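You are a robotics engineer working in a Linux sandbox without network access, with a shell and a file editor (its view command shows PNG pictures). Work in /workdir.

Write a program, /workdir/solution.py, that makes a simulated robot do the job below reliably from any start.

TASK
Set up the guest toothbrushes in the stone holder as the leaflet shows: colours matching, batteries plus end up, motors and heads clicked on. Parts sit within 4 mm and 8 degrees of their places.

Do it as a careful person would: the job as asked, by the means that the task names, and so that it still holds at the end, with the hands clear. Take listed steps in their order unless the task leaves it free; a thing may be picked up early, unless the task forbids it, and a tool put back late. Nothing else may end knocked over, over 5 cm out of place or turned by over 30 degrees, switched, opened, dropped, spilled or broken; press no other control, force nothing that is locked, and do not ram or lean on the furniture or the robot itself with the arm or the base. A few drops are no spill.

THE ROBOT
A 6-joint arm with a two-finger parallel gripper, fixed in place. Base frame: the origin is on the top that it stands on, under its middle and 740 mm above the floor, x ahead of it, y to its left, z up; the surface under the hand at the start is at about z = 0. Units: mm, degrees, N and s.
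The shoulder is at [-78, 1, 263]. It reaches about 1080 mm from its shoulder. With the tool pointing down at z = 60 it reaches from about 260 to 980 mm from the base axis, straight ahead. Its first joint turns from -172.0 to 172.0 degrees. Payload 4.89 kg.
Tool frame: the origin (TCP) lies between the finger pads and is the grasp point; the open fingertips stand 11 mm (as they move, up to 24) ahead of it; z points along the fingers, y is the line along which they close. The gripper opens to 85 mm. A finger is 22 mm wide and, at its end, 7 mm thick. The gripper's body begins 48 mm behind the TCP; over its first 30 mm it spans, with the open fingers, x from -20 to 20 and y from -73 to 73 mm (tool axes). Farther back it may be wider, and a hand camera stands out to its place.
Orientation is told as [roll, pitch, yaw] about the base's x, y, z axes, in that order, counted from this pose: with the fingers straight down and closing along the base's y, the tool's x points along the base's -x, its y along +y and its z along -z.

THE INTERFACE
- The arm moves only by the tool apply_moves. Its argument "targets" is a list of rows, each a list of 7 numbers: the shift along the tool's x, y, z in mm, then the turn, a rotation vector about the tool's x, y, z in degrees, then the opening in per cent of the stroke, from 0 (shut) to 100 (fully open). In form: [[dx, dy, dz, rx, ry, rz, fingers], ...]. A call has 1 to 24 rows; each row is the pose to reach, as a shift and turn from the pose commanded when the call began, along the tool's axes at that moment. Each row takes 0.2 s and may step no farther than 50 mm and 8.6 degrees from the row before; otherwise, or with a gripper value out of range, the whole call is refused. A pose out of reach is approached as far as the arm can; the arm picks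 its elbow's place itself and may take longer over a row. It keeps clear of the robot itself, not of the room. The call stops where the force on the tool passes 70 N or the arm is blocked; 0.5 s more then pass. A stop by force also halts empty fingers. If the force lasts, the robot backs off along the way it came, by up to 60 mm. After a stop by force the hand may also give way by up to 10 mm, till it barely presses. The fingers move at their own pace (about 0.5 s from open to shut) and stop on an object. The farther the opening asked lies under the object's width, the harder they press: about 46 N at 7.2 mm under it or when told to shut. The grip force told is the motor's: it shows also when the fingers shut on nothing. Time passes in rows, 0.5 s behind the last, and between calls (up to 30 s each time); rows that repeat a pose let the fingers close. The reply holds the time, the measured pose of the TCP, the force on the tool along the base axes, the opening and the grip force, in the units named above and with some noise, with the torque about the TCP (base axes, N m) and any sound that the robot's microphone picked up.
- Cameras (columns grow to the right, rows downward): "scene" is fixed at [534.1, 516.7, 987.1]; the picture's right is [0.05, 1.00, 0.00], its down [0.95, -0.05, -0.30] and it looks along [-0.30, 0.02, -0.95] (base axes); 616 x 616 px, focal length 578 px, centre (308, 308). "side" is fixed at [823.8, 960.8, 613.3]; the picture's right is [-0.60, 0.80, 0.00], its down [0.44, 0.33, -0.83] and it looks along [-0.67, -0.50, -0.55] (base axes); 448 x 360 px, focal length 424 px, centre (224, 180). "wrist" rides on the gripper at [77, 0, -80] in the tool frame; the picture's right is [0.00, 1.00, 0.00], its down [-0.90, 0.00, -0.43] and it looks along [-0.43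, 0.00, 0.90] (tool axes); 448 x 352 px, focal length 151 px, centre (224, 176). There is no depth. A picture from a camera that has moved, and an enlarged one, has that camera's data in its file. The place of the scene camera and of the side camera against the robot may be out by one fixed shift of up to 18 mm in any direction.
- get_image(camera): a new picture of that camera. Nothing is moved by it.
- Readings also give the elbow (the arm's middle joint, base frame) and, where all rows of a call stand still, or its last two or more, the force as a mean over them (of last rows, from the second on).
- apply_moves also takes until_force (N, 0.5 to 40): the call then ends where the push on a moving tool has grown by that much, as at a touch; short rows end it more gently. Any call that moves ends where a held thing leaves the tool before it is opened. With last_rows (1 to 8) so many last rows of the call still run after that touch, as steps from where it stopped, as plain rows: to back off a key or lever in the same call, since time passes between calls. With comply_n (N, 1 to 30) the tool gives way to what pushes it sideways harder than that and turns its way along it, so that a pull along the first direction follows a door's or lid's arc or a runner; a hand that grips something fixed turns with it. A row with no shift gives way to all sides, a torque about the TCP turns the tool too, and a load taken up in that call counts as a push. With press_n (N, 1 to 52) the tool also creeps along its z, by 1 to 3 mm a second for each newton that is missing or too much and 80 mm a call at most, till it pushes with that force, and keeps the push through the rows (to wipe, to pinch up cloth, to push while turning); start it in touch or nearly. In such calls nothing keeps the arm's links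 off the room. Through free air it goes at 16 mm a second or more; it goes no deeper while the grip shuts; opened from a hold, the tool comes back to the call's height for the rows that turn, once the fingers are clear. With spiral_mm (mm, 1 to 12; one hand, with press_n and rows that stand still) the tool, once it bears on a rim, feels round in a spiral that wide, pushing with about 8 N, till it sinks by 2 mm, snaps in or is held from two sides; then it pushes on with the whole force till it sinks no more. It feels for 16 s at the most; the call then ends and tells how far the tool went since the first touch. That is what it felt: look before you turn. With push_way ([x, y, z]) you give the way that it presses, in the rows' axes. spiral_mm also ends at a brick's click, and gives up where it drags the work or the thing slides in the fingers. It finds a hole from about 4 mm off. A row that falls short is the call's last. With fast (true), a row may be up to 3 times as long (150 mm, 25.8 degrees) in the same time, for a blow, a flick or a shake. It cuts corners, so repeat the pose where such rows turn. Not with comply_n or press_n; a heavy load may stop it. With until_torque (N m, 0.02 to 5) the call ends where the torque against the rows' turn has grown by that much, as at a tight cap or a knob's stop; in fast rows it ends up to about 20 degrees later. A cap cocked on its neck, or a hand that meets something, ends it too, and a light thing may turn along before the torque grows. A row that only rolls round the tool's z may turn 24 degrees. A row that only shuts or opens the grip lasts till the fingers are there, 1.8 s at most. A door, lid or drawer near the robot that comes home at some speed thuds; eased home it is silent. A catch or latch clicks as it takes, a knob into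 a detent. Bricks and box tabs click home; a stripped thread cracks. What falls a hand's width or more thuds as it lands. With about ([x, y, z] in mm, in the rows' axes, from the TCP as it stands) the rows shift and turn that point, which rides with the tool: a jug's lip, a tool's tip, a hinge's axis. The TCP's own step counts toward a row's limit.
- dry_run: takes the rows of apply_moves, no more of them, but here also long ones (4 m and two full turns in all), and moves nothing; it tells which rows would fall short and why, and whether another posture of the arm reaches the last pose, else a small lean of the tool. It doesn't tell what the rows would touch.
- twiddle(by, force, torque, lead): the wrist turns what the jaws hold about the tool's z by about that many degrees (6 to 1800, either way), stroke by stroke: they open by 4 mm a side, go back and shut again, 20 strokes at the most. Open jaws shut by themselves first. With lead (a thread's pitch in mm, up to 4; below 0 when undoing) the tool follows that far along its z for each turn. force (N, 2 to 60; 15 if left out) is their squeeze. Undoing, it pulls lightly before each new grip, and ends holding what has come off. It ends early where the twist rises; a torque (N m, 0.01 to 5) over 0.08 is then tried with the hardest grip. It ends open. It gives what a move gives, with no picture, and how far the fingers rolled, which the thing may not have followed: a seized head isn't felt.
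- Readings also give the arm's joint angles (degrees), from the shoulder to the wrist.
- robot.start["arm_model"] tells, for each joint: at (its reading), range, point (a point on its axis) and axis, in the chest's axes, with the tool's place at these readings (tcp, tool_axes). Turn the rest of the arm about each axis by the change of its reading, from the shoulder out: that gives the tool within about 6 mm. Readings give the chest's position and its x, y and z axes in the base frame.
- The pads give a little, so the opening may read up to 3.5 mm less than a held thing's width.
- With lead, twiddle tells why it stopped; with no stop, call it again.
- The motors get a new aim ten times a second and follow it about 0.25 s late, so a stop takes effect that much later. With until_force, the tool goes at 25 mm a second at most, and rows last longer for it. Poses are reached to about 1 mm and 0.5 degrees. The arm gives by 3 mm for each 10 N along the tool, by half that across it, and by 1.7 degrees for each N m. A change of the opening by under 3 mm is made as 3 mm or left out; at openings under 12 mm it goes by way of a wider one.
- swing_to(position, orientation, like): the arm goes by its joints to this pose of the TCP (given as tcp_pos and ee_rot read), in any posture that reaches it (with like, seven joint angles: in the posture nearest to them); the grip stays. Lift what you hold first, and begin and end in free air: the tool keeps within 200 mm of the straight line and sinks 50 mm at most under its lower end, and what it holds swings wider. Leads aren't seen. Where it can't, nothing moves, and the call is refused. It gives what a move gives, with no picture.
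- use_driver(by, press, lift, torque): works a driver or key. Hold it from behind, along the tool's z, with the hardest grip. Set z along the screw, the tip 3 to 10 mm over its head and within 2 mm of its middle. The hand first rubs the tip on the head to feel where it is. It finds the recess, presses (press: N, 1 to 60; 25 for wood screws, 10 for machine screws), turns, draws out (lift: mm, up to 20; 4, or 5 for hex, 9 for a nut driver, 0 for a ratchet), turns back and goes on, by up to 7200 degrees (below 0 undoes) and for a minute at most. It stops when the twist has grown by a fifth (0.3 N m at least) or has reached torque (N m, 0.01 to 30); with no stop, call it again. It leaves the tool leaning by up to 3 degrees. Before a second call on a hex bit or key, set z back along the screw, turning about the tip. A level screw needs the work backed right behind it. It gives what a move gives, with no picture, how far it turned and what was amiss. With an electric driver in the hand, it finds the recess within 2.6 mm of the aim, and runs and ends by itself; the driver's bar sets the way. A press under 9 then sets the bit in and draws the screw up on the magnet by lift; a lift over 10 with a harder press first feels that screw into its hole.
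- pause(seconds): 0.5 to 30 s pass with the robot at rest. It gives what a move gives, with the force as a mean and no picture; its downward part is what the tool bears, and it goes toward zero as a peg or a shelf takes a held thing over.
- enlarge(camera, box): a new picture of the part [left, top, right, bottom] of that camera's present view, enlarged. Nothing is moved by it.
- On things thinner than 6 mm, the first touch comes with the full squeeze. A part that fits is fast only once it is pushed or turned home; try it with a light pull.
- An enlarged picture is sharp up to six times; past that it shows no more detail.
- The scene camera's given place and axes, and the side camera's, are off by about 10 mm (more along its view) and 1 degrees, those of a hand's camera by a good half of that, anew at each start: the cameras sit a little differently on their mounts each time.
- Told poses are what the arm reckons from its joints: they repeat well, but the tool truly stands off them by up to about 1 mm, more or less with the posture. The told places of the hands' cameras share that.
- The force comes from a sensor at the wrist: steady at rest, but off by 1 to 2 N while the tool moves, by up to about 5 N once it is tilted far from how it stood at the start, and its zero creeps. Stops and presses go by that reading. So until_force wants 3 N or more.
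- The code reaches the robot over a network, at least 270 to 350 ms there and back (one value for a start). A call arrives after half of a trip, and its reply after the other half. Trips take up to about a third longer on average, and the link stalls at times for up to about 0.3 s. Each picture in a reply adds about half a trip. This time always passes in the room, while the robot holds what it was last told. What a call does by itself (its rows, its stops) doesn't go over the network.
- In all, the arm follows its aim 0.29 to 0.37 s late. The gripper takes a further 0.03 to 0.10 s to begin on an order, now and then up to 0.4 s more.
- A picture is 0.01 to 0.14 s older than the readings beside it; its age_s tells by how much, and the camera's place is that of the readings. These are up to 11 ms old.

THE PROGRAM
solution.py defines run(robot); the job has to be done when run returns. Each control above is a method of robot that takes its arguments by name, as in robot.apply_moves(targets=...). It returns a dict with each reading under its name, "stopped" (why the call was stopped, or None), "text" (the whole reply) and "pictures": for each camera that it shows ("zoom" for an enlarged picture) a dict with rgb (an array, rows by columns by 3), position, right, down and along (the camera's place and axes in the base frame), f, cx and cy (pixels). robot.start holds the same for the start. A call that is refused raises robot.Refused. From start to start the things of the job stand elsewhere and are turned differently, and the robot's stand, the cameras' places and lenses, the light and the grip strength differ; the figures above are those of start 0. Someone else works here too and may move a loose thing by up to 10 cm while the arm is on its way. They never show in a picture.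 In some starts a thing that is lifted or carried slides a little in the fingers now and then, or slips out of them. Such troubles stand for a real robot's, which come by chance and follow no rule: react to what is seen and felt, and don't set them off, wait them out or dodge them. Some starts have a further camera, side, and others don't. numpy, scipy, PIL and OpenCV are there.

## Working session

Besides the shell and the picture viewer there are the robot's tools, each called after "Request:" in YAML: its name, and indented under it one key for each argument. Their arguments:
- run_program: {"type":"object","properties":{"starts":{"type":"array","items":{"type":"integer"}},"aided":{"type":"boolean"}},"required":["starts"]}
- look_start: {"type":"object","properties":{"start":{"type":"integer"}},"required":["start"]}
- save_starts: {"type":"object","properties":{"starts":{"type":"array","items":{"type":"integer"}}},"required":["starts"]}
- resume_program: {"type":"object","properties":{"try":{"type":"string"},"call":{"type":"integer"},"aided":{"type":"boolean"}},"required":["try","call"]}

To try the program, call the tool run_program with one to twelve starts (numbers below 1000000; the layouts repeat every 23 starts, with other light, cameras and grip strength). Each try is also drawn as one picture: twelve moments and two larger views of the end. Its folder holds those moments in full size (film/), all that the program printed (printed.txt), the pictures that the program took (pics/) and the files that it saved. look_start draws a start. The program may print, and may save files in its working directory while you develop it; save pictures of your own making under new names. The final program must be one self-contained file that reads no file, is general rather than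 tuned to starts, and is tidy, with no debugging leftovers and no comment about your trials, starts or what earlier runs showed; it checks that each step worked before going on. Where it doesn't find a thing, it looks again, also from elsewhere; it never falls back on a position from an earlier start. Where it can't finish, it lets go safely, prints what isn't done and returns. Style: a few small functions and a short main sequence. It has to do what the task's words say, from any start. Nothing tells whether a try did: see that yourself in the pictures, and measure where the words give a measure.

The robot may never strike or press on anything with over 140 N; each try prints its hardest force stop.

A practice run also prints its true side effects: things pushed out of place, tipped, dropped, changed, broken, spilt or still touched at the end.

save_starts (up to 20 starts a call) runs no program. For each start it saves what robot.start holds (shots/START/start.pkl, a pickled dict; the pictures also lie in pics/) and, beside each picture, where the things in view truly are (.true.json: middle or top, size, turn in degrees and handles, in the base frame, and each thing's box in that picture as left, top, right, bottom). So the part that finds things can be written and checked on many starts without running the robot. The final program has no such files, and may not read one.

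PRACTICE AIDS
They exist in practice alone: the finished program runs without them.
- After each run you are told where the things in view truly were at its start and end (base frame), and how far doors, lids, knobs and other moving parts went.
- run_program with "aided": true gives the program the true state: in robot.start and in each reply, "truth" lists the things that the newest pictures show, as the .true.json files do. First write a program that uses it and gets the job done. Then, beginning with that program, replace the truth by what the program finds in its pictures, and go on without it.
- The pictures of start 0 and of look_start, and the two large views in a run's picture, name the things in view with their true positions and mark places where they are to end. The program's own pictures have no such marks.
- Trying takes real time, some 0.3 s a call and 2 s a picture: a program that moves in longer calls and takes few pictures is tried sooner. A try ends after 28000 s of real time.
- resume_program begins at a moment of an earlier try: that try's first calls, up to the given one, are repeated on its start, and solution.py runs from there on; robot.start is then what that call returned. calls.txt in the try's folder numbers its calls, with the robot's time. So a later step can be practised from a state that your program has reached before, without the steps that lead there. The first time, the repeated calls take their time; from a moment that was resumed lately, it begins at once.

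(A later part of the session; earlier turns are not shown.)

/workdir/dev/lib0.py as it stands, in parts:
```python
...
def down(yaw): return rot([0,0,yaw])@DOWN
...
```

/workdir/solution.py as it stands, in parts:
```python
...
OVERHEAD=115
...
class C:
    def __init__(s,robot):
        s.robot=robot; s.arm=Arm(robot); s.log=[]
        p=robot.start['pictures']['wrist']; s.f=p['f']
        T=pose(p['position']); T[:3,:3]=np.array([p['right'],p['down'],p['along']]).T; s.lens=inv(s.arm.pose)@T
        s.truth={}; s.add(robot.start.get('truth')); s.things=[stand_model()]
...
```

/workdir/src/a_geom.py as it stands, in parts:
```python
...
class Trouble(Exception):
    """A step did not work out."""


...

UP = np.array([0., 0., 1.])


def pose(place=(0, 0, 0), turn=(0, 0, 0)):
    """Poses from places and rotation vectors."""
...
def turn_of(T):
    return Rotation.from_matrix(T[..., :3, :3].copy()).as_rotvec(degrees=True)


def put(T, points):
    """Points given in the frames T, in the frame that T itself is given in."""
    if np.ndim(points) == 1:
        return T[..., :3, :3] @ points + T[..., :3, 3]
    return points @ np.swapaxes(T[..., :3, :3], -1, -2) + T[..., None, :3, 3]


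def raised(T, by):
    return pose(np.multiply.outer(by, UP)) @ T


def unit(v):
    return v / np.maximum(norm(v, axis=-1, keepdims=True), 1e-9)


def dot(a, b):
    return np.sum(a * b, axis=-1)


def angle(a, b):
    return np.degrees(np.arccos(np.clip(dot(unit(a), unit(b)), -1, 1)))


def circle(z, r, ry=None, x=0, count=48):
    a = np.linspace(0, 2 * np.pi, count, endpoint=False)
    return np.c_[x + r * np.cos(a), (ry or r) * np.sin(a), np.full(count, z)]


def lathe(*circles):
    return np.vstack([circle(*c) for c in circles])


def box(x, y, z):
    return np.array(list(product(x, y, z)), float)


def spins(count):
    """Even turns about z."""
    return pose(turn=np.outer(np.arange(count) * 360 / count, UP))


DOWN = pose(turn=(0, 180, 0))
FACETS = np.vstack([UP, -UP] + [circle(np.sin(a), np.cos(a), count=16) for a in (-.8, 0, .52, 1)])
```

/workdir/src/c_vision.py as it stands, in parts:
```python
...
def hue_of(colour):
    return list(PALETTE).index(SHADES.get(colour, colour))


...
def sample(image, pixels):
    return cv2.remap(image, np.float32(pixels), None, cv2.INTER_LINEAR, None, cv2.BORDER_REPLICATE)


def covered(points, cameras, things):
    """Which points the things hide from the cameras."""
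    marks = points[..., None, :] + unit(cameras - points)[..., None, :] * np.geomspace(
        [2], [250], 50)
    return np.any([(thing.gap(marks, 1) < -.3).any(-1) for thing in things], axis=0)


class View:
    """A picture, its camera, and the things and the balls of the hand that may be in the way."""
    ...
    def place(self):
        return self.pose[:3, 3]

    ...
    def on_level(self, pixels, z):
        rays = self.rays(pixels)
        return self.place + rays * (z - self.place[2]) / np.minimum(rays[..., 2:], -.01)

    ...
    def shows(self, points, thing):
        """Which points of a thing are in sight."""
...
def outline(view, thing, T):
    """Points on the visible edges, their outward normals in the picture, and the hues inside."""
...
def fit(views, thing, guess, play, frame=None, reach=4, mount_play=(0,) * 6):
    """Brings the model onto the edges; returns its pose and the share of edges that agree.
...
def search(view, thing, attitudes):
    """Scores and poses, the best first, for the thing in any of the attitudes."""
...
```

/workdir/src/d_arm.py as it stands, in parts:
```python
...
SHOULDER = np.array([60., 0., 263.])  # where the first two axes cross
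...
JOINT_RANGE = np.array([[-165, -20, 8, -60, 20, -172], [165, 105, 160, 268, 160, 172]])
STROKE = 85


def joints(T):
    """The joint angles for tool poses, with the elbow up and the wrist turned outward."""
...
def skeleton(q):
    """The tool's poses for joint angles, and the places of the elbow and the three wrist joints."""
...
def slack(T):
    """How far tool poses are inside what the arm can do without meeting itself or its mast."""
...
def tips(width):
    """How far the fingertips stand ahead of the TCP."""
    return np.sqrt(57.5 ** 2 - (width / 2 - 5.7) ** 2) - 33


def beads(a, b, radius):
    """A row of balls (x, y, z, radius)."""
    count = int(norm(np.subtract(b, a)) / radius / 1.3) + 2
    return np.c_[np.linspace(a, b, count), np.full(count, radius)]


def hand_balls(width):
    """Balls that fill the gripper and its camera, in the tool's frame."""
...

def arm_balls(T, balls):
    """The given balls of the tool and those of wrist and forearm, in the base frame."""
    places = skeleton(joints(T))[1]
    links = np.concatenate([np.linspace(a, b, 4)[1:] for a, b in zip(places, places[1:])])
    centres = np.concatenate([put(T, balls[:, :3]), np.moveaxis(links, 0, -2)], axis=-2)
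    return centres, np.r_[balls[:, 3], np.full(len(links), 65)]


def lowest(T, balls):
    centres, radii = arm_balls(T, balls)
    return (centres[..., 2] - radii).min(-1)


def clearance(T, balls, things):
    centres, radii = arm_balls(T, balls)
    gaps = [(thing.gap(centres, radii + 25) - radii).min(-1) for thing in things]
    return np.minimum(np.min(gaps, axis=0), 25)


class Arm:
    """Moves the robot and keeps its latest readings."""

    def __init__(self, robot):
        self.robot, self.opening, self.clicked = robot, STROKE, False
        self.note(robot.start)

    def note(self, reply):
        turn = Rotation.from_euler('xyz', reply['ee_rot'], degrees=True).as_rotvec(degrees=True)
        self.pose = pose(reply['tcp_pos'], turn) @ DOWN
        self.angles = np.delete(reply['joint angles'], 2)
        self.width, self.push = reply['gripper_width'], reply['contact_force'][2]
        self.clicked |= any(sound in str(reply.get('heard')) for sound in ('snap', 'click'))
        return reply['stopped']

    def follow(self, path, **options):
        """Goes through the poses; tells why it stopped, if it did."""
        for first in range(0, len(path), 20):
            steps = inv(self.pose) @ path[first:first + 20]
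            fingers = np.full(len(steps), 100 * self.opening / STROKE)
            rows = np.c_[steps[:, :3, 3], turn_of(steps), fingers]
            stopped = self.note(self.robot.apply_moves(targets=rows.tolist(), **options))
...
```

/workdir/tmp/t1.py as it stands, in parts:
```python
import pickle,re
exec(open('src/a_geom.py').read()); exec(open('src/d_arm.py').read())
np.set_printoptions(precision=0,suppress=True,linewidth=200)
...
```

```bash
cd /workdir && cat > src/b_things.py <<'E'
# ---------------------------------------------------------------------------------- the things

@dataclass
class Grip:
    """A way to hold a part: the pads meet its axis at this height."""
    height: float
    width: float
    turns: tuple = tuple(range(0, 360, 15))  # about the part's axis; at 0 the jaws close along y
    least_lean: float = 0                    # of the tool against that axis
    squeeze: float = 10                      # how much narrower than width the jaws are told to go


@dataclass(eq=False)
class Thing:
    """Its frame has z up from the foot and the front toward -y. A piece is (colour, corners), or
    (colour, corners, facing) for a mark on the piece before it."""
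    name: str
    pieces: list
    symmetry: int = 1      # how many turns about z look alike; 0 if it is round
    base: object = None    # the thing that takes it
    seat: tuple = ()       # where its foot belongs, in the holder's frame
    entry: float = 0       # how far it slides into that seat
    grips: tuple = ()
    clicks: bool = False
    button: object = None
    usual: object = field(default_factory=pose)  # how it rests before it is handled
    pose: object = None    # None while it is not known
    last_place: object = None
    clicked: bool = False
    done: bool = False

    def __post_init__(self):
        self.corners = np.vstack([piece[1] for piece in self.pieces])
        low, high = self.corners.min(0), self.corners.max(0)
        self.middle, self.size = (low + high) / 2, high - low
        self.extents = [(piece[1] @ FACETS.T).max(0) for piece in self.pieces]

    @property
    def centre(self):
        return put(self.pose, self.middle)

    def lose(self):
        self.last_place, self.pose, self.done = self.centre, None, False

    def bounds(self, T, margin):
        return put(T, self.middle + box(*[(-1, 1)] * 3) * (self.size / 2 + margin))

    def gap(self, points, within=np.inf):
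        """The distance of points from it; rough where it exceeds within."""
        points = put(inv(self.pose), points)
        gap = norm(np.maximum(abs(points - self.middle) - self.size / 2, 0), axis=-1)
        near = gap < within
        spans = points[near] @ FACETS.T
        gap[near] = np.min([(spans - extent).max(1) for extent in self.extents], axis=0)
        return gap

    def lying(self):
        """The ways in which it can lie on its side."""
        rolls = spins(4)[:4 // self.symmetry if self.symmetry and self.button is None else 1]
        return pose((0, 0, self.extents[0][2]), (0, 90, 0)) @ rolls

    def attitudes(self, rests):
        """Those rests, turned about the vertical in all ways that look different."""
        upright = 24 // self.symmetry if self.symmetry else 1
        return np.vstack([spins(24)[:upright if abs(T[2, 2]) > .9 else 24] @ T for T in rests])


def holder_model():
    slab = box((-120, 120), (-40, 40), (0, 38))
    marks = (('teal', -90, 21.5, 38), ('hole', -90, 17, 38), ('orange', -32, 21.5, 38),
             ('hole', -32, 17, 38), ('hole', 22, 13.25, 36.6), ('hole', 81, 25.1, 36.6))
    return Thing('holder', [('stone', slab), ('white', slab[1::2], UP)]
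                 + [(colour, circle(z, r, x=x), UP) for colour, x, r, z in marks])


def brush_models(colour, x, holder):
    handle = Thing(colour + ' handle', [
        (colour, lathe((0, 12.8), (1.5, 14), (58.3, 14))),
        ('white', lathe((58.3, 11.25), (68, 11.2))), ('hole', circle(68, 7.5), UP),
    ], 0, holder, (x, 0, 8), 30, (Grip(47, 28),))
    battery = Thing('battery for the ' + handle.name, [
        ('navy', lathe((0, 6.6), (.7, 7), (36.3, 7))), ('steel', circle(0, 6.4), -UP),
        ('yellow', lathe((36.3, 7.1), (48, 7.1))), ('steel', lathe((48, 7), (48.8, 6.6)), UP),
    ], 0, handle, (x, 0, 38), 38, (Grip(45, 14),))
    button = put(pose((0, -13, 38), (90, 0, 0)), lathe((0, 4.5), (2, 4.5)))
    beside_button = (50, 60, 75, 90, 105, 120, 130, 230, 240, 255, 270, 285, 300, 310)
    motor = Thing(colour + ' motor', [
        (colour, lathe((0, 14.1), (24, 14.05), (50, 13.65))), ('white', button, FRONT),
        ('white', lathe((50, 13.7), (64.6, 11.9), (74.2, 7.7))),
        ('steel', lathe((74.2, 3), (88.5, 3), (90, 2))),
    ], 1, handle, (x, 0, 66), 10, (Grip(45, 28, beside_button), Grip(20, 28, least_lean=40)),
        clicks=True, button=button.mean(0) + FRONT, usual=pose((0, 0, 14), (0, 90, 0)))
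    head = Thing(colour + ' head', [
        (colour, lathe((0, 7.2), (18, 7.2), (42, 3.3))), (colour, lathe((42, 3.3), (54, 3))),
        (colour, box((-5, 5), (-2.7, 2.4), (54, 74.3))),
        ('white', box((-4.1, 4.1), (-12, -2.7), (55, 73)), FRONT),
    ], 1, motor, (x, 0, 140), 16, (Grip(63, 11, (90, 270)), Grip(17, 14.4, least_lean=50)),
        clicks=True, usual=pose((0, 0, 20)))
    return handle, battery, motor, head


def part_models(holder):
    """The parts in the order of the leaflet."""
    tube = Thing('toothpaste', [
        ('green', lathe((0, 12.5), (18, 12.6))),
        ('white', lathe((18.5, 11.2), (28, 12, 10.6))),
        ('green', lathe((28, 12.4, 10.6), (44, 12.9, 8.4))),
        ('white', lathe((44, 12.9, 8.4), (97, 17.1, 1))),
    ], 2, holder, (22, 0, 22), 16, (Grip(73, 11.5, (0, 180), 0, 6), Grip(30, 25, (90, 270), 40, 4)))
    cup = Thing('cup', [
        ('white', lathe((0, 23.4), (75, 27.15))),
        ('rim', circle(75, 27.15), UP), ('hole', circle(75, 24), UP),
    ], 0, holder, (81, 0, 22), 16, (Grip(62, 54, squeeze=4),))
    brushes = brush_models('teal', -90, holder), brush_models('orange', -32, holder)
    return [part for step in zip(*brushes) for part in step] + [tube, cup]


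class Table:
    """What is known of the things on the table."""

    def __init__(self):
        holes = [('hole', circle(32, 8, x=x), UP) for x in (-69, -23)]
        sheet = put(pose(turn=(-30, 0, 0)), box((-210, 210), (0, 1), (0, 305)))
        self.holder = holder_model()
        self.block = Thing('peg block', [('wood', box((-90, 90), (-25, 25), (0, 32)))], 2)
        self.leaflet = Thing('leaflet', [('paper', sheet)])
        self.wall = Thing('space behind the leaflet', [('', box((-600, 600), (230, 600), (0, 1500)))])
        self.stand = Thing("robot's foot", [('', box((-140, 160), (-130, 130), (0, 100))),
                                            ('', lathe((0, 80, 80, 60), (340, 80, 80, 60)))], pose=pose())
        self.parts = part_models(self.holder)
        self.loose = [self.holder, self.block, *self.parts]
        self.ground = []  # places that are known to be on the table

    def known(self, *but):
        self.wall.pose = self.leaflet.pose
        return [thing for thing in (self.stand, self.wall, self.leaflet, *self.loose)
                if thing.pose is not None and thing not in but]

    def enter(self, thing, T):
        """Notes where a thing was found."""
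        thing.pose = T
        self.ground.append(thing.centre[:2])
        for part in self.parts:
            if thing is self.holder and part.done:
                part.pose = T @ pose(part.seat)

    def seats(self, part):
        """The poses in which a part is in its place."""
        T = self.holder.pose @ pose(part.seat)
        if part.base is not self.holder:
            T[:2, 3] = put(part.base.pose, part.base.size * UP)[:2]
        return T @ spins(part.symmetry or 24)

    def rests(self, thing, unusual):
        """How a thing may be resting, but for its place and its turn about the vertical."""
        if not (unusual and thing.grips):
            return [thing.usual]
        ways = np.array([pose(), pose(thing.size * UP, (180, 0, 0)), *thing.lying()])
        return [thing.usual, *ways, *raised(ways, self.holder.size[2])]

    def allows(self, thing, T):
        """Whether a thing could rest in this pose: borne by something, and inside nothing."""
        others, centre = self.known(thing), put(T, thing.middle)
        below = np.r_[centre[:2], put(T, thing.corners)[:, 2].min() - 8]
        if not thing.grips:
            others = [other for other in others if not other.grips]
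        gaps = np.min([other.gap(np.array([centre, below])) for other in others], axis=0)
        return gaps[0] > min(thing.size.min() / 2 - 3, 10) and (below[2] < 0 or gaps[1] < 5)

    def free_spot(self, part):
        """A roomy place within easy reach, for setting a part down."""
        hull = cv2.convexHull(np.float32(self.ground))
        spots = box(range(-800, 900, 20), range(-800, 800, 20), (10,))
        inside = np.array([cv2.pointPolygonTest(hull, spot[:2], True) for spot in spots])
        spots, inside = spots[inside > 0], inside[inside > 0]
        room = np.min([thing.gap(spots) for thing in self.known(part)], axis=0)
        stretch = np.maximum(abs(norm((spots - SHOULDER)[:, :2], axis=1) - 560) - 120, 0)
        merit = (np.minimum(room, 90) + np.minimum(inside, 40) / 4 - stretch / 3
                 - norm(spots - part.centre, axis=1) / 25)
        return spots[merit.argmax()] * (1, 1, 0)


E
python3 - <<'E'
s=open('src/b_things.py').read()
s=s.replace("""        holes = [('hole', circle(32, 8, x=x), UP) for x in (-69, -23)]\n""","")
open('src/b_things.py','w').write(s)
s=open('src/a_geom.py').read()
s=s.replace("UP = np.array([0., 0., 1.])\n","UP, FRONT = np.array([0., 0., 1.]), np.array([0., -1., 0.])\n")
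s=s.replace("for a in (-.8, 0, .52, 1)","for a in (0, -.8, .52, 1)")
open('src/a_geom.py','w').write(s)
s=open('src/d_arm.py').read()
s=s[:s.index('def arm_balls')]+'''def arm_balls(T, balls):
    """The given balls of the tool and those of the arm's links, in the base frame."""
    places = skeleton(joints(T))[1]
    upper_arm = SHOULDER + places[2] - places[1], places[0] + places[2] - places[1]
    links = np.concatenate([np.linspace(a, b, 4)[1:] for a, b in (upper_arm, *zip(places, places[1:]))])
    centres = np.concatenate([put(T, balls[:, :3]), np.moveaxis(links, 0, -2)], axis=-2)
    return centres, np.r_[balls[:, 3], np.full(len(links), 62)]


def lowest(T, balls):
    centres, radii = arm_balls(T, balls)
    return (centres[..., 2] - radii).min(-1)


def clearance(T, balls, things):
    centres, radii = arm_balls(T, balls)
    gaps = [(thing.gap(centres, radii + 20) - radii).min(-1) for thing in things]
    return np.minimum(np.min(gaps, axis=0), 20)


def paced(path, step):
    """Poses along a path, at most one row's shift and turn apart."""
    moves = inv(path[:-1]) @ path[1:]
    shifts, turns = moves[:, :3, 3], turn_of(moves)
    efforts = np.maximum(norm(shifts, axis=1) / step, norm(turns, axis=1) / 7) + 1e-6
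    stops = np.linspace(0, efforts.sum(), int(efforts.sum()) + 2)[1:]
    along = np.interp(stops, np.r_[0, np.cumsum(efforts)], np.arange(len(path)))
    leg = np.minimum(np.int32(along), len(moves) - 1)
    share = (along - leg)[:, None]
    return path[leg] @ pose(share * shifts[leg], share * turns[leg])


class Arm:
    """Moves the robot and keeps its latest readings."""

    def __init__(self, robot, table):
        self.robot, self.table, self.opening = robot, table, STROKE
        self.held, self.in_hand, self.clicked = None, None, False
        self.note(robot.start)

    def note(self, reply):
        turn = Rotation.from_euler('xyz', reply['ee_rot'], degrees=True).as_rotvec(degrees=True)
        self.pose = pose(reply['tcp_pos'], turn) @ DOWN
        self.flipped = reply['joint angles'][5] < 0
        self.width, self.push = reply['gripper_width'], reply['contact_force'][2]
        self.clicked |= any(sound in str(reply.get('heard')) for sound in ('snap', 'click'))
        if self.held:
            self.held.pose = self.pose @ self.in_hand
            if self.width < self.opening + .8:
                self.held.lose()
                self.held = None
                raise Trouble('it slipped out of the fingers')
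        return reply['stopped']

    def balls(self):
        """Balls that fill the gripper and what it holds."""
        if not self.held:
            return hand_balls(self.opening)
        radius = self.held.size[:2].max() / 2
        ends = put(self.in_hand, np.outer((radius, self.held.size[2] - radius), UP))
        return np.vstack([hand_balls(self.width), beads(*ends, radius)])

    def move(self, *path, step=40, **options):
        """Goes straight from pose to pose; tells why it stopped, if it did."""
        path = paced(np.array([self.pose, *path]), step)
        for first in range(0, len(path), 20):
            steps = inv(self.pose) @ path[first:first + 20]
            fingers = np.full(len(steps), 100 * self.opening / STROKE)
            rows = np.c_[steps[:, :3, 3], turn_of(steps), fingers]
            stopped = self.note(self.robot.apply_moves(targets=rows.tolist(), **options))
            if stopped:
                return stopped

    def lift(self, by, **options):
        return self.move(raised(self.pose, by), **options)

    def hold_still(self, rows, **options):
        still = [[0] * 6 + [100 * self.opening / STROKE]] * rows
        self.note(self.robot.apply_moves(targets=still, **options))

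    def jaws(self, opening):
        self.opening = float(np.clip(opening, 0, STROKE))
        self.hold_still(2)

    def settle(self, goal):
        """Comes exactly to a pose; a short last step is the most accurate."""
        for _ in range(3):
            self.move(raised(goal, 2.5))
            self.move(goal)
            if norm((self.pose - goal)[:2, 3]) < .3:
                break

    def route(self, start, goal):
        """A way by the joints, raised over whatever is in it; None if the arm can't follow it."""
        line, balls = skeleton(np.linspace(joints(start), joints(goal), 40))[0], self.balls()
        lifts = np.maximum(OVERHEAD - lowest(line, balls), 0) + np.arange(0, 300, 20)[:, None]
        clear = clearance(raised(line, lifts), balls, self.table.known(self.held)) > 12
        needed = np.where(clear, lifts, 1000).min(0)
        apart = norm(line[:, None, :2, 3] - line[:, :2, 3], axis=-1)
        path = raised(line, (needed - .7 * np.maximum(apart - 20, 0)).max(1))
        return path if slack(path).min() > -2 else None

    def travel(self, goal):
        """Goes up, over and down to a pose."""
        legs = [self.route(self.pose, goal)]
        if legs[0] is None:
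            q = (joints(self.pose) + joints(goal)) / 2
            halfway = skeleton([q[0], 15, 90, 105, 90, q[5]])[0]
            legs = [self.route(self.pose, halfway), self.route(halfway, goal)]
        if any(leg is None for leg in legs):
            raise Trouble('there is no clear way')
        path = np.vstack(legs)
        for stretch in (path[:1], path[1:], goal[None]):
            if abs(stretch[-1] - self.pose).max() > 1 or len(stretch) > 1:
                stopped = self.move(*stretch)
                if stopped or norm((self.pose - stretch[-1])[:3, 3]) > 8:
                    raise Trouble(f'the arm fell short ({stopped})')

    def swing(self, goal):
        """Goes by the joints, into the posture that joints() assumes."""
        turn = Rotation.from_matrix((goal @ DOWN)[:3, :3]).as_euler('xyz', degrees=True)
        self.note(self.robot.swing_to(position=goal[:3, 3].tolist(), orientation=turn.tolist(),
                                      like=np.insert(joints(goal), 2, 0).tolist()))


'''
s=s.replace("STROKE = 85\n","STROKE = 85\nOVERHEAD = 112  # clears every loose thing, wherever it has been put\n")
open('src/d_arm.py','w').write(s)
E
cat >> src/c_vision.py <<'E'
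def turn_to_button(views, part, T):
    """The pose turned about its axis to where the button is seen; None if it isn't."""
    options = T @ spins(72)
    spots = part.button + box((-2.5, 0, 2.5), (0,), (-2, 2, -9, 8))
    scores = np.zeros(len(options))
    for view in views:
        pixels, places = view.pixels(put(options, spots)), put(options, part.button)
        white, body = (sample(view.hues[hue_of(colour)], pixels).reshape(-1, 3, 4)
                       for colour in ('white', part.pieces[0][0]))
        facing = dot(options[:, :3, :3] @ FRONT, unit(view.place - places)) * view.shows(places, part)
        scores += white[..., :2].mean((1, 2)) * body[..., 2:].mean((1, 2)) * facing * (facing > .25)
    return options[scores.argmax()] if scores.max() > .2 else None


def leaflet_guesses(view, leaflet):
    """Poses in which a straight border of a white patch is the leaflet's lower edge."""
    white, half = np.uint8(view.hues[hue_of('white')] > .5), leaflet.size[0] / 2
    for border in cv2.findContours(white, cv2.RETR_LIST, cv2.CHAIN_APPROX_NONE)[0]:
        pixels = cv2.approxPolyDP(border, 3, True)[:, 0]
        for ends in zip(pixels, np.roll(pixels, -1, axis=0)):
            a, b = view.on_level(np.array(ends), 0)
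            if norm(ends[1] - ends[0]) > 25 and norm(b - a) < 3 * half and norm(a - view.place) < 1000:
                turn = UP * np.degrees(np.arctan2(*(b - a)[1::-1]))
                yield pose(a, turn) @ pose((half, 0, 0))
                yield pose(b, turn) @ pose((-half, 0, 0))


E
cat > src/e_eye.py <<'E'
# ------------------------------------------------------------------------------------- looking

FLAT = (10, 10, 0, 0, 0, 10)        # the play of a thing that rests on a level top
FREE = (5, 5, 5, 8, 8, 8)
GOOD_FIT, FAIR_FIT = .58, .42       # shares of edges: to know a thing, and to know it again
SURVEY_HEIGHT = 390
TABLE_TINT = (.72, .59, .51)        # against the holder's stone


class Eye:
    """Finds and measures things with the hand's camera."""

    def __init__(self, robot, arm, table):
        self.robot, self.arm, self.table = robot, arm, table
        self.mount, self.stone, self.random = pose(), None, np.random.default_rng(0)
        scene = self.view_of(robot.start['pictures']['scene'])
        self.middle = scene.on_level(scene.centre, 0)
        self.whole = self.view_of(robot.start['pictures']['wrist'])
        self.lens = inv(arm.pose) @ self.whole.told

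    def view_of(self, picture):
        balls, stone = self.arm.balls(), self.stone
        balls = balls[norm(balls[:, :3] - (84, 0, -96), axis=1) > 45]
        balls[:, :3] = put(self.arm.pose, balls[:, :3])
        if stone is None:
            stone = np.median(picture['rgb'][:200], axis=(0, 1)) / TABLE_TINT
        return View(picture, self.mount, stone, self.table.known(), balls)

    def picture(self):
        return self.view_of(self.robot.get_image(camera='wrist')['pictures']['wrist'])

    def enlarge(self, centre, share):
        half = self.whole.size / 2 * np.clip(share, 1 / 6, 1)
        centre = np.clip(centre, half, self.whole.size - half)
        frame = np.int32(np.round([*(centre - half), *(centre + half)])).tolist()
        return self.view_of(self.robot.enlarge(camera='wrist', box=frame)['pictures']['zoom'])

    def zoom(self, points):
        """An enlarged picture that takes in the points."""
        self.whole.pose = self.arm.pose @ self.lens @ self.mount
        pixels = np.clip(self.whole.pixels(points), 0, self.whole.size)
        return self.enlarge((pixels.min(0) + pixels.max(0)) / 2,
                            max(np.ptp(pixels, axis=0) / self.whole.size))

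    def vantages(self, centre):
        """Takes the camera to places high around a point, one after the other."""
        bearing = np.degrees(np.arctan2(*(centre - SHOULDER)[1::-1]))
        above = pose((*centre[:2], SURVEY_HEIGHT), UP * (bearing + 5))
        poses = above @ spins(4) @ pose((-90, 0, 0)) @ DOWN
        poses = poses[np.argsort(joints(poses)[:, 5] * -np.sign(joints(self.arm.pose)[5]))]
        usable = (slack(poses) > 0) & (clearance(poses, self.arm.balls(), self.table.known()) > 15)
        for T in poses[usable]:
            self.arm.travel(T)
            yield T

    def face(self, point, thing, earlier=(), distance=200, steep=35):
        """Takes the camera to where it sees a point well, from another side than earlier views."""
        count, draw, balls = 1500, self.random.uniform, self.arm.balls()
        turns = pose(turn=self.random.normal(0, (15, 15, 0), (count, 3))) @ spins(count) @ DOWN
        rays = unit(draw((-.5, -.5, 1), (.5, -.05, 1), (count, 3))) * draw(1, 2, (count, 1))
        poses = pose(point) @ turns @ pose(-put(self.lens, rays * distance))
        cameras, others = put(poses, self.lens[:3, 3]), self.table.known(thing, self.arm.held)
        cost = (abs(joints(poses) - joints(self.arm.pose)).max(1) / 8 + norm(rays, axis=1) * 25
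                + abs(angle(cameras - point, UP) - steep) / 2 + np.maximum(10 - slack(poses), 0)
                + 40 * covered(point, cameras, others)
                + sum(np.maximum(65 - angle(cameras - point, view.place - point), 0) for view in earlier))
        usable = (slack(poses) > 2) & (lowest(poses, balls) > OVERHEAD)
        poses = poses[usable][np.argsort(cost[usable])]
        for T in poses[clearance(poses, balls, self.table.known(self.arm.held)) > 15][:20]:
            if self.arm.route(self.arm.pose, T) is not None:
                self.arm.travel(T)
                return self.arm.hold_still(1)
        raise Trouble(f'there is no place from which to see the {thing.name}')

    def recognise(self, view, thing, unusual):
        """Searches a view for a thing, and makes sure of it in an enlarged picture."""
        attitudes, tried = thing.attitudes(self.table.rests(thing, unusual)), []
        for score, guess in search(view, thing, attitudes):
            centre = put(guess, thing.middle)
            if (score < .25 or len(tried) == 2 or any(norm(centre - c) < thing.size.max() for c in tried)
                    or not self.table.allows(thing, guess) or not view.shows(centre[None], thing)[0]):
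                continue
            tried.append(centre)
            close = self.zoom(centre + FACETS * (thing.size.max() / 2 + 20))
            fits = [fit([close], thing, T, (10, 10, 1, 2, 2, 10), reach=thing.size.max() / 14)
                    for _, T in search(close, thing, attitudes)[:8] if self.table.allows(thing, T)]
            T, quality = max(fits, key=lambda f: f[1], default=(None, 0))
            if quality > GOOD_FIT and close.shows(put(T, thing.corners), thing).mean() > .5:
                return self.table.enter(thing, T)

    def sweep(self, place):
        """Views of the table: round a place first, if one is given, then all over, from many sides."""
        views = []
        for _ in range(0 if place is None else 2):
            self.face(place * (1, 1, 0) + 40 * UP, self.table.holder, views, distance=330, steep=25)
            views.append(self.zoom(place * (1, 1, 0) + circle(20, 170)))
            yield views[-1]
        outward = unit((self.middle - SHOULDER) * (1, 1, 0))
        for shift in (0, 170, -100):
            for _ in self.vantages(self.middle + shift * outward):
                for share in product((.5, .2, .8), (.42, .2)):
                    yield self.enlarge(self.whole.size * share, .41)

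    def find(self, things):
        """Looks till all of the things are known."""
        for number, view in enumerate(self.sweep(things[0].last_place)):
            for thing in things:
                if thing.pose is None:
                    self.recognise(view, thing, thing.last_place is not None or number >= 24)
            if all(thing.pose is not None for thing in things):
                return
        raise Missing(', '.join(thing.name for thing in things if thing.pose is None))

    def calibrate(self, views):
        """Corrects the camera's mounting and its colours by the views of the holder."""
        holder = self.table.holder
        for reach in (12, 2):
            holder.pose, quality = fit(views, holder, holder.pose, FLAT, reach=reach,
                                       mount_play=(5, 5, 5, .6, .6, .6))
        self.mount = inv(views[0].told) @ views[0].pose
        stone = put(holder.pose, box(range(-100, 50, 10), (-30, 30), (38,)))[None]
        self.stone = np.median([sample(view.rgb, view.pixels(stone)) for view in views], axis=(0, 1, 2))
        return quality

    def find_leaflet(self, views):
        leaflet, best = self.table.leaflet, 15
        for view in views:
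            view.pose = view.told @ self.mount
        guesses = [fit([view], leaflet, T, FLAT, reach=12)
                   for view in views for T in leaflet_guesses(view, leaflet)]
        for guess in (T for T, quality in guesses if quality > .3):
            T, quality = fit(views, leaflet, guess, FLAT, reach=12)
            evidence = quality ** 2 * sum(len(outline(view, leaflet, T)[0]) for view in views)
            if quality > .35 and evidence > best:
                leaflet.pose, best = T, evidence

    def get_bearings(self):
        """Finds the holder and the leaflet from above, and calibrates the camera on the holder."""
        holder = self.table.holder
        for shift in circle(0, 60, count=3) * [[0], [1], [1]]:
            holder.pose, wide, close = None, [], []
            for _ in self.vantages(self.middle + shift):
                wide.append(self.picture())
                if holder.pose is None:
                    self.recognise(wide[-1], holder, False)
                if holder.pose is not None:
                    holder.pose = upright(holder.pose, 0)
                    close.append(self.zoom(holder.bounds(holder.pose, 20)))
                    self.calibrate(close)
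            self.find_leaflet(wide)
            if holder.pose is not None and self.table.leaflet.pose is not None:
                for x in (-60, 0, -60, 0):
                    self.face(put(holder.pose, (x, 0, 40)), holder, close[4:], 170, 30)
                    close.append(self.zoom(put(holder.pose, box((-125, 125 + 2 * x), (-45, 45), (38,)))))
                if self.calibrate(close) > GOOD_FIT:
                    return
        raise Missing('holder or leaflet')

    def inspect(self, thing):
        """Measures a thing from several sides; tells whether it is where it was thought to be."""
        views, T, turned = [], thing.pose, thing.button is None
        while len(views) < 2 or not turned and len(views) < 5:
            top = put(T, thing.middle * (1, 1, 1.7 if T[2, 2] > .9 else 1))
            self.face(top, thing, views[-2:], max(190, thing.size.max()), 35 if turned else 50)
            views.append(self.zoom(thing.bounds(T, 10)))
            T, quality = fit(views, thing, T, FREE if len(views) > 1 else (5, 5, 1, 2, 2, 8), reach=5)
            if quality < (FAIR_FIT if len(views) > 1 else .25):
                return False
            with_button = None if turned else turn_to_button(views, thing, T)
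            if with_button is not None:
                T, turned = with_button, True
        T = fit(views, thing, T, FREE, reach=2)[0]
        thing.pose = upright(T, 0) if T[2, 2] > .999 and abs(T[2, 3]) < 2.5 else T
        return turned

    def locate(self, thing):
        """Makes sure of where a thing is, searching for it if need be."""
        for _ in range(3):
            if thing.pose is None:
                self.find([thing])
            if self.inspect(thing):
                return
            thing.lose()
        raise Trouble(f'the {thing.name} is not clearly seen')

    def review(self, place, *but):
        """Checks the things around a place; finds those that have gone, and tells if any had."""
        near = [thing for thing in self.table.loose if thing not in but and not thing.done
                and (thing.pose is None or norm((thing.centre - place)[:2]) < 180 + thing.size[0] / 2)]
        shown = [thing.bounds(thing.pose, 10) for thing in near if thing.pose is not None]
        view = self.zoom(np.vstack(shown)) if shown else None
        gone = [thing for thing in near if thing.pose is None
                or view.shows(put(thing.pose, thing.corners), thing).mean() > .7
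                and fit([view], thing, thing.pose, (1, 1, 0, 0, 0, 1), reach=2)[1] < .3]
        for thing in gone:
            self.locate(thing)
        return bool(gone)

    def track(self, thing):
        """Measures a thing once more from where the hand is; tells whether it is still there."""
        view = self.zoom(thing.bounds(thing.pose, 6))
        T, quality = fit([view], thing, thing.pose, (3, 3, 0, 0, 0, 2), reach=3)
        if quality > FAIR_FIT:
            thing.pose = T
        return quality > FAIR_FIT

    def measure_held(self):
        """Measures how the part sits in the fingers; tells how far its foot has shifted."""
        arm, part = self.arm, self.arm.held
        view = self.zoom(part.bounds(part.pose, 8))
        view.balls = view.balls[:len(hand_balls(arm.width)) - 3]
        pads = arm.pose @ pose((0, 0, tips(arm.width) - 11))
        slides = [pads @ pose((0, 0, z), (0, tilt, 0)) @ inv(pads)
                  for z, tilt in product((0, 6, 12), (0, -10, 10))]
        fits = [fit([view], part, slide @ part.pose, (3, .3, 3, .3, 5, 5), pads) for slide in slides]
        T, quality = max(fits, key=lambda f: f[1] + .03 * (f is fits[0]))
        if quality < FAIR_FIT:
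            raise Trouble('it is not clearly seen in the fingers')
        shift, part.pose, arm.in_hand = norm((T - part.pose)[:3, 3]), T, inv(arm.pose) @ T
        return shift


E
cat > src/f_job.py <<'E'
# ------------------------------------------------------------------------------------ planning

LEANS = (0, 10, 20, 30, 40, 50, 60, 75, 90, 110, 130, 160)
SPARE = 11  # how much wider than a part the jaws open round it


def holds(part, grip):
    """Tool poses for a grip, in the part's frame; on a lying part the tips stay off the ground."""
    leans = [lean for lean in {*LEANS, *np.negative(LEANS)} if abs(lean) >= grip.least_lean]
    turns, leans = np.array(list(product(grip.turns, leans))).T
    T = (part.pose @ pose(grip.height * UP, np.outer(turns, UP)) @ DOWN
         @ pose(turn=np.outer(leans, (0, 1, 0))) @ pose((0, 0, 11 - tips(grip.width))))
    T = T[T[:, 2, 2] < -.3]
    corners = box((-11, 11), np.multiply((-1, 1), grip.width / 2 + 7), (tips(grip.width),))
    ground = put(part.pose, part.corners)[:, 2].min()
    lifts = np.maximum(ground + 2 - put(T, corners)[..., 2].min(1), 0)
    T = T @ pose(np.outer(lifts / T[:, 2, 2], UP))
    return inv(part.pose) @ T[(lifts == 0) | (abs(T[:, 2, 1]) < .15)]


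def hardship(T, width, things):
    """What it costs to work in these tool poses: leaning, tight room, or joints near their ends."""
    balls, cost = hand_balls(width), np.full(T.shape[:-2], np.inf)
    usable = (T[..., 2, 2] < -.2) & (slack(T) > 0)
    T = T[usable]
    low, room = lowest(T, balls), clearance(T, balls, things)
    ease = np.minimum(slack(T), slack(raised(T, np.maximum(OVERHEAD + 45 - low, 45))))
    cost[usable] = np.where((low > 0) & (room > 0) & (ease > 0),
                            (angle(T[:, :3, 2], -UP) / 20) ** 2 + 40 / (room + 1) + 10 / (ease + 2), np.inf)
    return cost


def destinations(table, part):
    """Poses to take a part to, and their drawbacks: its seat, else a free spot for a new grip."""
    spot = pose(table.free_spot(part)) @ spins(24)
    groups = [(spot, 14)]
    if part.base.done or part.base is table.holder:
        groups.append((table.seats(part), 0))
    if part.pose[2, 2] < .9:
        groups += [(spot @ T, 30) for T in part.lying()[:1] @ spins(24)
                   if abs(part.pose[2, 2]) > .9 or T[2, :2] @ unit(part.pose[2, :2]) > .99][:1]
    return (np.vstack([poses for poses, _ in groups]),
            np.concatenate([np.full(len(poses), cost) for poses, cost in groups]))


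def placing_costs(table, part, width, goals, drawbacks, in_part):
    """The cost of each way to hold the part (rows) with each destination (columns)."""
    T = goals @ in_part[:, None]
    swing = abs(joints(T) - joints(part.pose @ in_part)[:, None]).max(-1)
    askew = (drawbacks == 0) * part.clicks * (angle(T[..., :3, 2], -UP) / 9) ** 2
    others = table.known(part, *([] if part.base is table.holder else [part.base]))
    return hardship(T, width + SPARE, others) + drawbacks + askew + swing / 150


def plan(table, part, random):
    """The best grip, the tool's pose on the part, and where to take it."""
    goals, drawbacks = destinations(table, part)
    options = []
    for grip in part.grips:
        in_part = holds(part, grip)
        picking = hardship(part.pose @ in_part, grip.width + SPARE, table.known(part))
        picking += (in_part[:, :3, 0] @ FRONT < 0) * (part.symmetry == 1)  # its front is out of sight
        in_part, picking = in_part[picking < np.inf], picking[picking < np.inf]
        if len(in_part):
            cost = picking[:, None] + placing_costs(table, part, grip.width, goals, drawbacks, in_part)
            cost += random.uniform(0, .3, (len(cost), 1))
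            hold, goal = np.unravel_index(cost.argmin(), cost.shape)
            options.append((cost.min(), grip, in_part[hold], goals[goal]))
    cost, *best = min(options, key=lambda option: option[0], default=[np.inf])
    if cost == np.inf:
        raise Trouble('there is no room to grip it')
    return best


# ------------------------------------------------------------------------------------ handling

def take(arm, eye, part, grip, in_part):
    """Closes the fingers on a part, after a last look from just above it."""
    arm.jaws(grip.width + SPARE)
    top = put(part.pose, part.corners)[:, 2].max()
    hover = top + 15 - lowest(part.pose @ in_part, arm.balls())
    arm.travel(raised(part.pose @ in_part, max(hover, OVERHEAD - top + hover - 15)))
    if not eye.track(part):
        raise Trouble('it is no longer where it was')
    arm.move(raised(part.pose @ in_part, hover))
    if not eye.track(part):
        raise Trouble('it is no longer where it was')
    arm.settle(raised(part.pose @ in_part, hover - 6))
    if arm.move(part.pose @ in_part, step=5, until_force=8):
        raise Trouble('the fingers met something')
    arm.jaws(grip.width - grip.squeeze)
    if not max(arm.opening + 1, grip.width - 4.5) < arm.width < grip.width + 3:
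        arm.jaws(grip.width + SPARE)
        raise Trouble('the fingers did not close on it')
    arm.held, arm.in_hand = part, inv(arm.pose) @ part.pose
    arm.in_hand[1, 3] -= put(arm.in_hand, grip.height * UP)[1]


def let_go(arm):
    arm.held = None
    arm.jaws(arm.width + SPARE)


def press(arm, part, most):
    """Presses down till the part clicks or the force is reached, then eases off."""
    start, height = arm.push, arm.pose[2, 3]
    while not arm.clicked and arm.push < most and arm.pose[2, 3] > height - part.entry - 4:
        if arm.lift(-2.5):
            break
    part.clicked |= arm.clicked
    arm.lift(max(.3 * (arm.push - start), 1.5))


def insert(arm, eye, table, part):
    """Brings the held part into its seat and lets go of it there."""
    for attempt in range(5):
        if not eye.track(part.base):
            eye.locate(table.holder)
            raise Trouble(f'the {part.base.name} is no longer where it was')
        shift = eye.measure_held()
        seat = nearest(table.seats(part), part.pose)
        hover, goal = (raised(seat, z) @ inv(arm.in_hand) for z in (part.entry + 25, 0))
        if shift > 3:
            arm.move(hover)
            continue
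        arm.settle(raised(goal, part.entry + 15))
        arm.clicked = False
        arm.move(raised(goal, -4), step=4, until_force=10 if part.clicks else 6)
        if attempt and part.pose[2, 3] - seat[2, 3] > part.entry - 3:
            arm.hold_still(3, press_n=10, spiral_mm=3, push_way=(-arm.pose[2, :3]).tolist())
        if part.pose[2, 3] - seat[2, 3] < part.entry - 3:
            if part.clicks:
                press(arm, part, 40)
            return let_go(arm)
        arm.move(hover)
    raise Trouble('it does not go into its seat')


def set_down(arm, eye, part, goal):
    """Stands or lays the held part on the table."""
    for _ in range(3):
        shift = eye.measure_held()
        arm.move(raised(goal, 12) @ inv(arm.in_hand))
        if shift < 3:
            break
    arm.lift(-25, step=4, until_force=4)
    let_go(arm)


def deliver(arm, eye, table, goal=None):
    """Takes the held part to the goal, or to the best place for the way that it is held."""
    part = arm.held
    if goal is None:
        goals, drawbacks = destinations(table, part)
        goals, drawbacks = goals[drawbacks > 0], drawbacks[drawbacks > 0]
        goal = goals[placing_costs(table, part, arm.width, goals, drawbacks, inv(arm.in_hand)[None]).argmin()]
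    seated = abs(goal[2, 3] - part.seat[2]) < 1 and goal[2, 2] > .9
    above = raised(goal, part.entry + 25 if seated else OVERHEAD)
    arm.travel(above @ inv(arm.in_hand))
    if eye.review(goal[:3, 3], part, table.holder):
        raise Trouble('things have been moved')
    if seated:
        insert(arm, eye, table, part)
    else:
        arm.lift(30 - OVERHEAD)
        set_down(arm, eye, part, goal)


def push_home(arm, table, part):
    """Presses on a part's top with the shut fingertips."""
    tops = pose(put(part.pose, part.size * UP)) @ spins(24) @ DOWN @ pose((0, 0, -tips(0)))
    cost = hardship(tops, 0, table.known(part)) + abs(joints(tops) - joints(arm.pose)).max(1) / 150
    if cost.min() == np.inf:
        raise Trouble('there is no room to press it')
    arm.jaws(0)
    arm.travel(raised(tops[cost.argmin()], 12))
    arm.clicked = False
    if not arm.lift(-16 - part.entry, step=4, until_force=6):
        raise Trouble('its top was not felt')
    press(arm, part, 58 if part.clicks else 30)
    arm.lift(15)


def twist(arm, table, part):
    """Turns the held part in its seat."""
    goal = nearest(table.seats(part), part.pose)
    goal[:3, 3] = part.pose[:3, 3]
    arm.move(goal @ inv(arm.in_hand))
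    let_go(arm)


def advance(arm, eye, table, part):
    """Looks at a part, and does the next thing that it needs."""
    eye.locate(part)
    off = inv(nearest(table.seats(part), part.pose)) @ part.pose
    entered = norm(off[:2, 3]) < 3 and off[2, 3] < part.entry and angle(off[:3, 2], UP) < 6
    straight = not part.symmetry or abs(turn_of(off)[2]) < 5
    home = part.clicked if part.clicks else off[2, 3] < 2.5
    if entered and straight and home:
        part.done = True
    elif entered and straight:
        push_home(arm, table, part)
    elif not eye.review(part.centre, part):
        grip, in_part, goal = plan(table, part, eye.random)
        take(arm, eye, part, grip, in_part)
        if entered:
            twist(arm, table, part)
        else:
            deliver(arm, eye, table, goal)


def recover(arm, eye, table):
    """Gets the hand empty and clear after a step that failed."""
    for _ in range(3):
        try:
            arm.lift(max(OVERHEAD - lowest(arm.pose, arm.balls()), 10))
            if arm.held:
                deliver(arm, eye, table)
            return
        except Trouble as trouble:
            print(f'While setting it down: {trouble}.')


def start_up(arm, eye):
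    """Raises the hand; a wrist that is turned inward is swung over above the work."""
    arm.lift(max(330 - arm.pose[2, 3], 0))
    if arm.flipped:
        bearing = np.degrees(np.arctan2(*(eye.middle - SHOULDER)[1::-1]))
        over = arm.pose.copy()
        over[:3, 3] = put(pose(SHOULDER, bearing * UP), (470, 0, SURVEY_HEIGHT - SHOULDER[2]))
        arm.move(over)
        arm.swing(over)


def assemble(arm, eye, table):
    """Works on the first part that is not done, till none is left."""
    for _ in range(70):
        part = next((part for part in table.parts if not part.done), None)
        if part is None:
            return
        try:
            advance(arm, eye, table, part)
        except Trouble as trouble:
            print(f'The {part.name}: {trouble}; trying again.')
            recover(arm, eye, table)


def run(robot):
    table = Table()
    arm = Arm(robot, table)
    eye = Eye(robot, arm, table)
    try:
        start_up(arm, eye)
        eye.get_bearings()
        eye.find([table.block, *table.parts])
        assemble(arm, eye, table)
    except (Missing, Trouble, robot.Refused) as reason:
        print(f'Gave up: {reason!r}')
    recover(arm, eye, table)
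    undone = [part.name for part in table.parts if not part.done]
    print('Not done: ' + ', '.join(undone) if undone else 'The set is complete.')
E
python3 - <<'E'
s=open('/workdir/src/a_geom.py').read()
s=s.replace('''    """A step did not work out."""
''','''    """A step did not work out, and may be tried again."""


class Missing(Exception):
    """A thing is nowhere to be seen."""
''')
s=s.replace('''def circle(''','''def upright(T, z):
    """The pose stood level, with its foot at this height."""
    return pose((*T[:2, 3], z), UP * np.degrees(np.arctan2(T[1, 0], T[0, 0])))


def nearest(poses, T):
    """Of the poses, the one that is turned most like T."""
    return poses[norm(turn_of(inv(poses) @ T), axis=1).argmin()]


def circle(''')
open('/workdir/src/a_geom.py','w').write(s)
E
cat > dev/debug.py <<'E'


# ---- development logging
import pickle, time, traceback
LOG=[]; PICS=[]; G={}; _print=print; T0=time.time(); np.set_printoptions(precision=1,suppress=True,linewidth=200)
def log(*a): LOG.append('%d|%d '%(G.get('n',0),len(PICS)-1)+' '.join(str(x) for x in a))
def print(*a): log('PRINT',*a); _print(str(a[0])[:110])
def ps(T): return 'None' if T is None else '(%.1f %.1f %.1f | tilt %.1f yaw %.1f)'%(*T[:3,3],angle(T[:3,2],UP),np.degrees(np.arctan2(T[1,0],T[0,0]) if abs(T[2,2])>.7 else np.arctan2(T[1,2],T[0,2])))
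class Spy:
    def __init__(s,r): s.r=r; s.start=r.start; s.Refused=r.Refused
    def __getattr__(s,k):
        def call(**kw):
            o=getattr(s.r,k)(**kw); G['n']=G.get('n',0)+1; G['last']=o
            if o.get('stopped') or o.get('heard') or 'press_n' in kw: log(' stop',str(o.get('stopped'))[:90],o.get('heard'),o.get('tcp_pos'),o.get('contact_force'),o.get('gripper_width'))
            for p in (o.get('pictures') or {}).values():
                e=G['eye']; PICS.append(dict(p,rgb=cv2.imencode('.png',p['rgb'])[1],tag=G.get('tag',''),tool=e.arm.pose,width=e.arm.width,mount=e.mount,stone=e.stone,truth=o.get('truth'),held=e.arm.held and e.arm.held.name,poses={t.name:t.pose for t in e.table.known()},fits=[]))
            return o
        return call
def wrap(owner,name,after):
    f=getattr(owner,name) if owner else globals()[name]
    def g(*a,**k):
        old=G.get('tag'); G['tag']=name if name!='fit' else old
        try: r=f(*a,**k)
        finally: G['tag']=old
        after(r,*a,**k); return r
    setattr(owner,name,g) if owner else globals().__setitem__(name,g)
def tru(t):
    if t.pose is None or not PICS[-1]['truth']: return ''
    c=[x for x in PICS[-1]['truth'] if x['name'].split()[-1]==('battery' if t.name[0]=='b' else t.name.split()[-1])]
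    if not c: return ''
    x=min(c,key=lambda x:norm(x['centre']-t.centre)); return 'err %s yaw %s tilt %s'%(t.centre-x['centre'],x['yaw'],x['tilt'])
def a_fit(r,views,t,*a,**k):
    G['q']=r[1]; G.setdefault('qs',[]).append(int(r[1]*100))
    if t.name!='leaflet': PICS[-1]['fits'].append((t.name,)+r)
wrap(None,'fit',a_fit)
wrap(Eye,'__init__',lambda r,e,*a: G.update(eye=e))
def a_rec(r,e,v,t,u):
    if G.get('qs') and G.get('rec')!=len(PICS): log('recognise',t.name,ps(t.pose),max([f[2] for f in PICS[-1]['fits']]+[0]).__round__(2),tru(t)) if PICS[-1]['tag']=='recognise' else 0
    G['rec']=len(PICS)
wrap(Eye,'recognise',a_rec)
wrap(Eye,'get_bearings',lambda r,e: log('bearings',ps(e.table.holder.pose),ps(e.table.leaflet.pose),e.mount[:3,3],turn_of(e.mount),e.stone,'q%.2f'%G['q']))
wrap(Eye,'inspect',lambda r,e,t: log('inspect',t.name,r,ps(t.pose),'q%.2f'%G['q'],tru(t)))
wrap(Eye,'track',lambda r,e,t: log(' track',t.name,ps(t.pose),'q%.2f'%G['q'],tru(t)))
wrap(Eye,'review',lambda r,*a: r and log('review: moved'))
wrap(Eye,'measure_held',lambda r,e: log(' held shift %.1f'%r,e.arm.in_hand[:3,3],e.arm.in_hand[:3,2]*57.3,G['qs'][-9:],tru(e.arm.held)))
wrap(None,'plan',lambda r,tb,p,*a: log('PLAN',p.name,'h',r[0].height,'lean %.0f'%angle(r[1][:3,2],-UP),'room %.1f %.1f'%(clearance(p.pose@r[1],hand_balls(r[0].width+SPARE),tb.known(p)),clearance(r[2]@r[1],hand_balls(r[0].width+SPARE),tb.known(p,p.base))),'goal',ps(r[2])))
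wrap(None,'take',lambda r,a,*x: log(' took',a.width,G['last']['grip_force'],a.in_hand[:3,3],a.in_hand[:3,2]*57.3))
wrap(None,'press',lambda r,a,p,*x: log(' pressed',p.clicked,a.push,ps(p.pose)))
_lg=let_go
def let_go(a): log(' let go',ps(a.held.pose),G['last']['contact_force']); _lg(a)
_run=run
def run(robot):
    try: _run(Spy(robot))
    except Exception: log(traceback.format_exc()); _print(traceback.format_exc()[-500:])
    log('cpu %.0f wall %.0f'%(time.process_time(),time.time()-T0))
    open('log.txt','w').write('\n'.join(LOG)+'\n'); pickle.dump((PICS,None),open('log.pkl','wb'))
E
cat > dev/build.sh <<'E'
#!/bin/bash
# dev/build.sh [final]
cd /workdir; cat src/*.py > solution.py; [ "$1" = final ] || cat dev/debug.py >> solution.py; python3 -c "import solution" && wc -l solution.py
E
chmod +x dev/build.sh; dev/build.sh
```

```text
1281 solution.py
```

Request:
run_program:
  starts: [3]
  aided: true

```text
start 3: the program ran to its end; ended at 1550 s after 1084 calls; force stops 0; side effects: none; picture: runs/015_start3/film.png
truly, at the start (base frame, mm): stone holder middle [253.0, 516.0, 19.0], turned 10.0 degrees; brush handle middle [266.0, 218.0, 34.0], turned 5.0 degrees; battery middle [177.0, 619.0, 25.0], turned 69.0 degrees; brush handle middle [236.0, 335.0, 34.0], turned 131.0 degrees; battery middle [227.0, 678.0, 25.0], turned 148.0 degrees; travel toothpaste middle [56.0, 706.0, 49.0], turned -141.0 degrees; rinsing cup middle [-9.0, 824.0, 38.0], turned -65.0 degrees; brush motor middle [151.0, 371.0, 14.0], turned -39.0 degrees; brush head middle [270.0, 816.0, 58.0], turned 85.0 degrees; brush motor middle [436.0, 364.0, 14.0], turned -121.0 degrees; brush head middle [274.0, 862.0, 58.0], turned 85.0 degrees; leaflet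 middle [-106.0, 404.0, 133.0], turned 92.0 degrees
truly, at the end (base frame, mm): stone holder middle [253.0, 516.0, 19.0], turned 10.0 degrees; brush handle middle [165.0, 501.0, 42.0], turned 12.0 degrees; battery middle [165.0, 501.0, 63.0], turned 75.0 degrees; brush handle middle [222.0, 511.0, 42.0], turned 129.0 degrees; battery middle [223.0, 511.0, 63.0], turned 158.0 degrees; travel toothpaste middle [236.0, 531.0, 51.0], turned 90.0 degrees; rinsing cup middle [-9.0, 824.0, 38.0], turned -65.0 degrees; brush motor middle [165.0, 501.0, 111.0], turned 10.0 degrees; brush head middle [165.0, 499.0, 178.0], turned 11.0 degrees; brush motor middle [222.0, 511.0, 111.0], turned 10.0 degrees; brush head middle [223.0, 509.0, 178.0], turned 11.0 degrees; peg block middle [266.0, 793.0, 16.0], turned 85.0 degrees; leaflet middle [-106.0, 404.0, 133.0], turned 92.0 degrees
toothpaste: there is no room to grip it; trying again.
The toothpaste: there is no room to grip it; trying again.
The toothpaste: there is no room to grip it; trying again.
The toothpaste: there is no room to grip it; trying again.
The toothpaste: there is no room to grip it; trying again.
The toothpaste: there is no room to grip it; trying again.
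The toothpaste: there is no room to grip it; trying again.
The toothpaste: there is no room to grip it; trying again.
The toothpaste: there is no room to grip it; trying again.
The toothpaste: there is no room to grip it; trying again.
The toothpaste: there is no room to grip it; trying again.
The toothpaste: there is no room to grip it; trying again.
The toothpaste: there is no room to grip it; trying again.
The toothpaste: there is no room to grip it; trying again.
The toothpaste: there is no room to grip it; trying again.
The toothpaste: there is no room to grip it; trying again.
The toothpaste: there is no room to grip it; trying again.
The toothpaste: there is no room to grip it; trying again.
The toothpaste: there is no room to grip it; trying again.
The toothpaste: there is no room to grip it; trying again.
The toothpaste: there is no room to grip it; trying again.
The toothpaste: there is no room to grip it; trying again.
The toothpaste: there is no room to grip it; trying again.
The toothpaste: there is no room to grip it; trying again.
The toothpaste: there is no room to grip it; trying again.
The toothpaste: there is no room to grip it; trying again.
The toothpaste: there is no room to grip it; trying again.
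The toothpaste: there is no room to grip it; trying again.
The toothpaste: there is no room to grip it; trying again.
The toothpaste: there is no room to grip it; trying again.
The toothpaste: there is no room to grip it; trying again.
The toothpaste: there is no room to grip it; trying again.
The toothpaste: there is no room to grip it; trying again.
The toothpaste: there is no room to grip it; trying again.
The toothpaste: there is no room to grip it; trying again.
The toothpaste: there is no room to grip it; trying again.
The toothpaste: there is no room to grip it; trying again.
The toothpaste: there is no room to grip it; trying again.
The toothpaste: there is no room to grip it; trying again.
The toothpaste: there is no room to grip it; trying again.
The toothpaste: there is no room to grip it; trying again.
The toothpaste: there is no room to grip it; trying again.
Not done: toothpaste, cup
```

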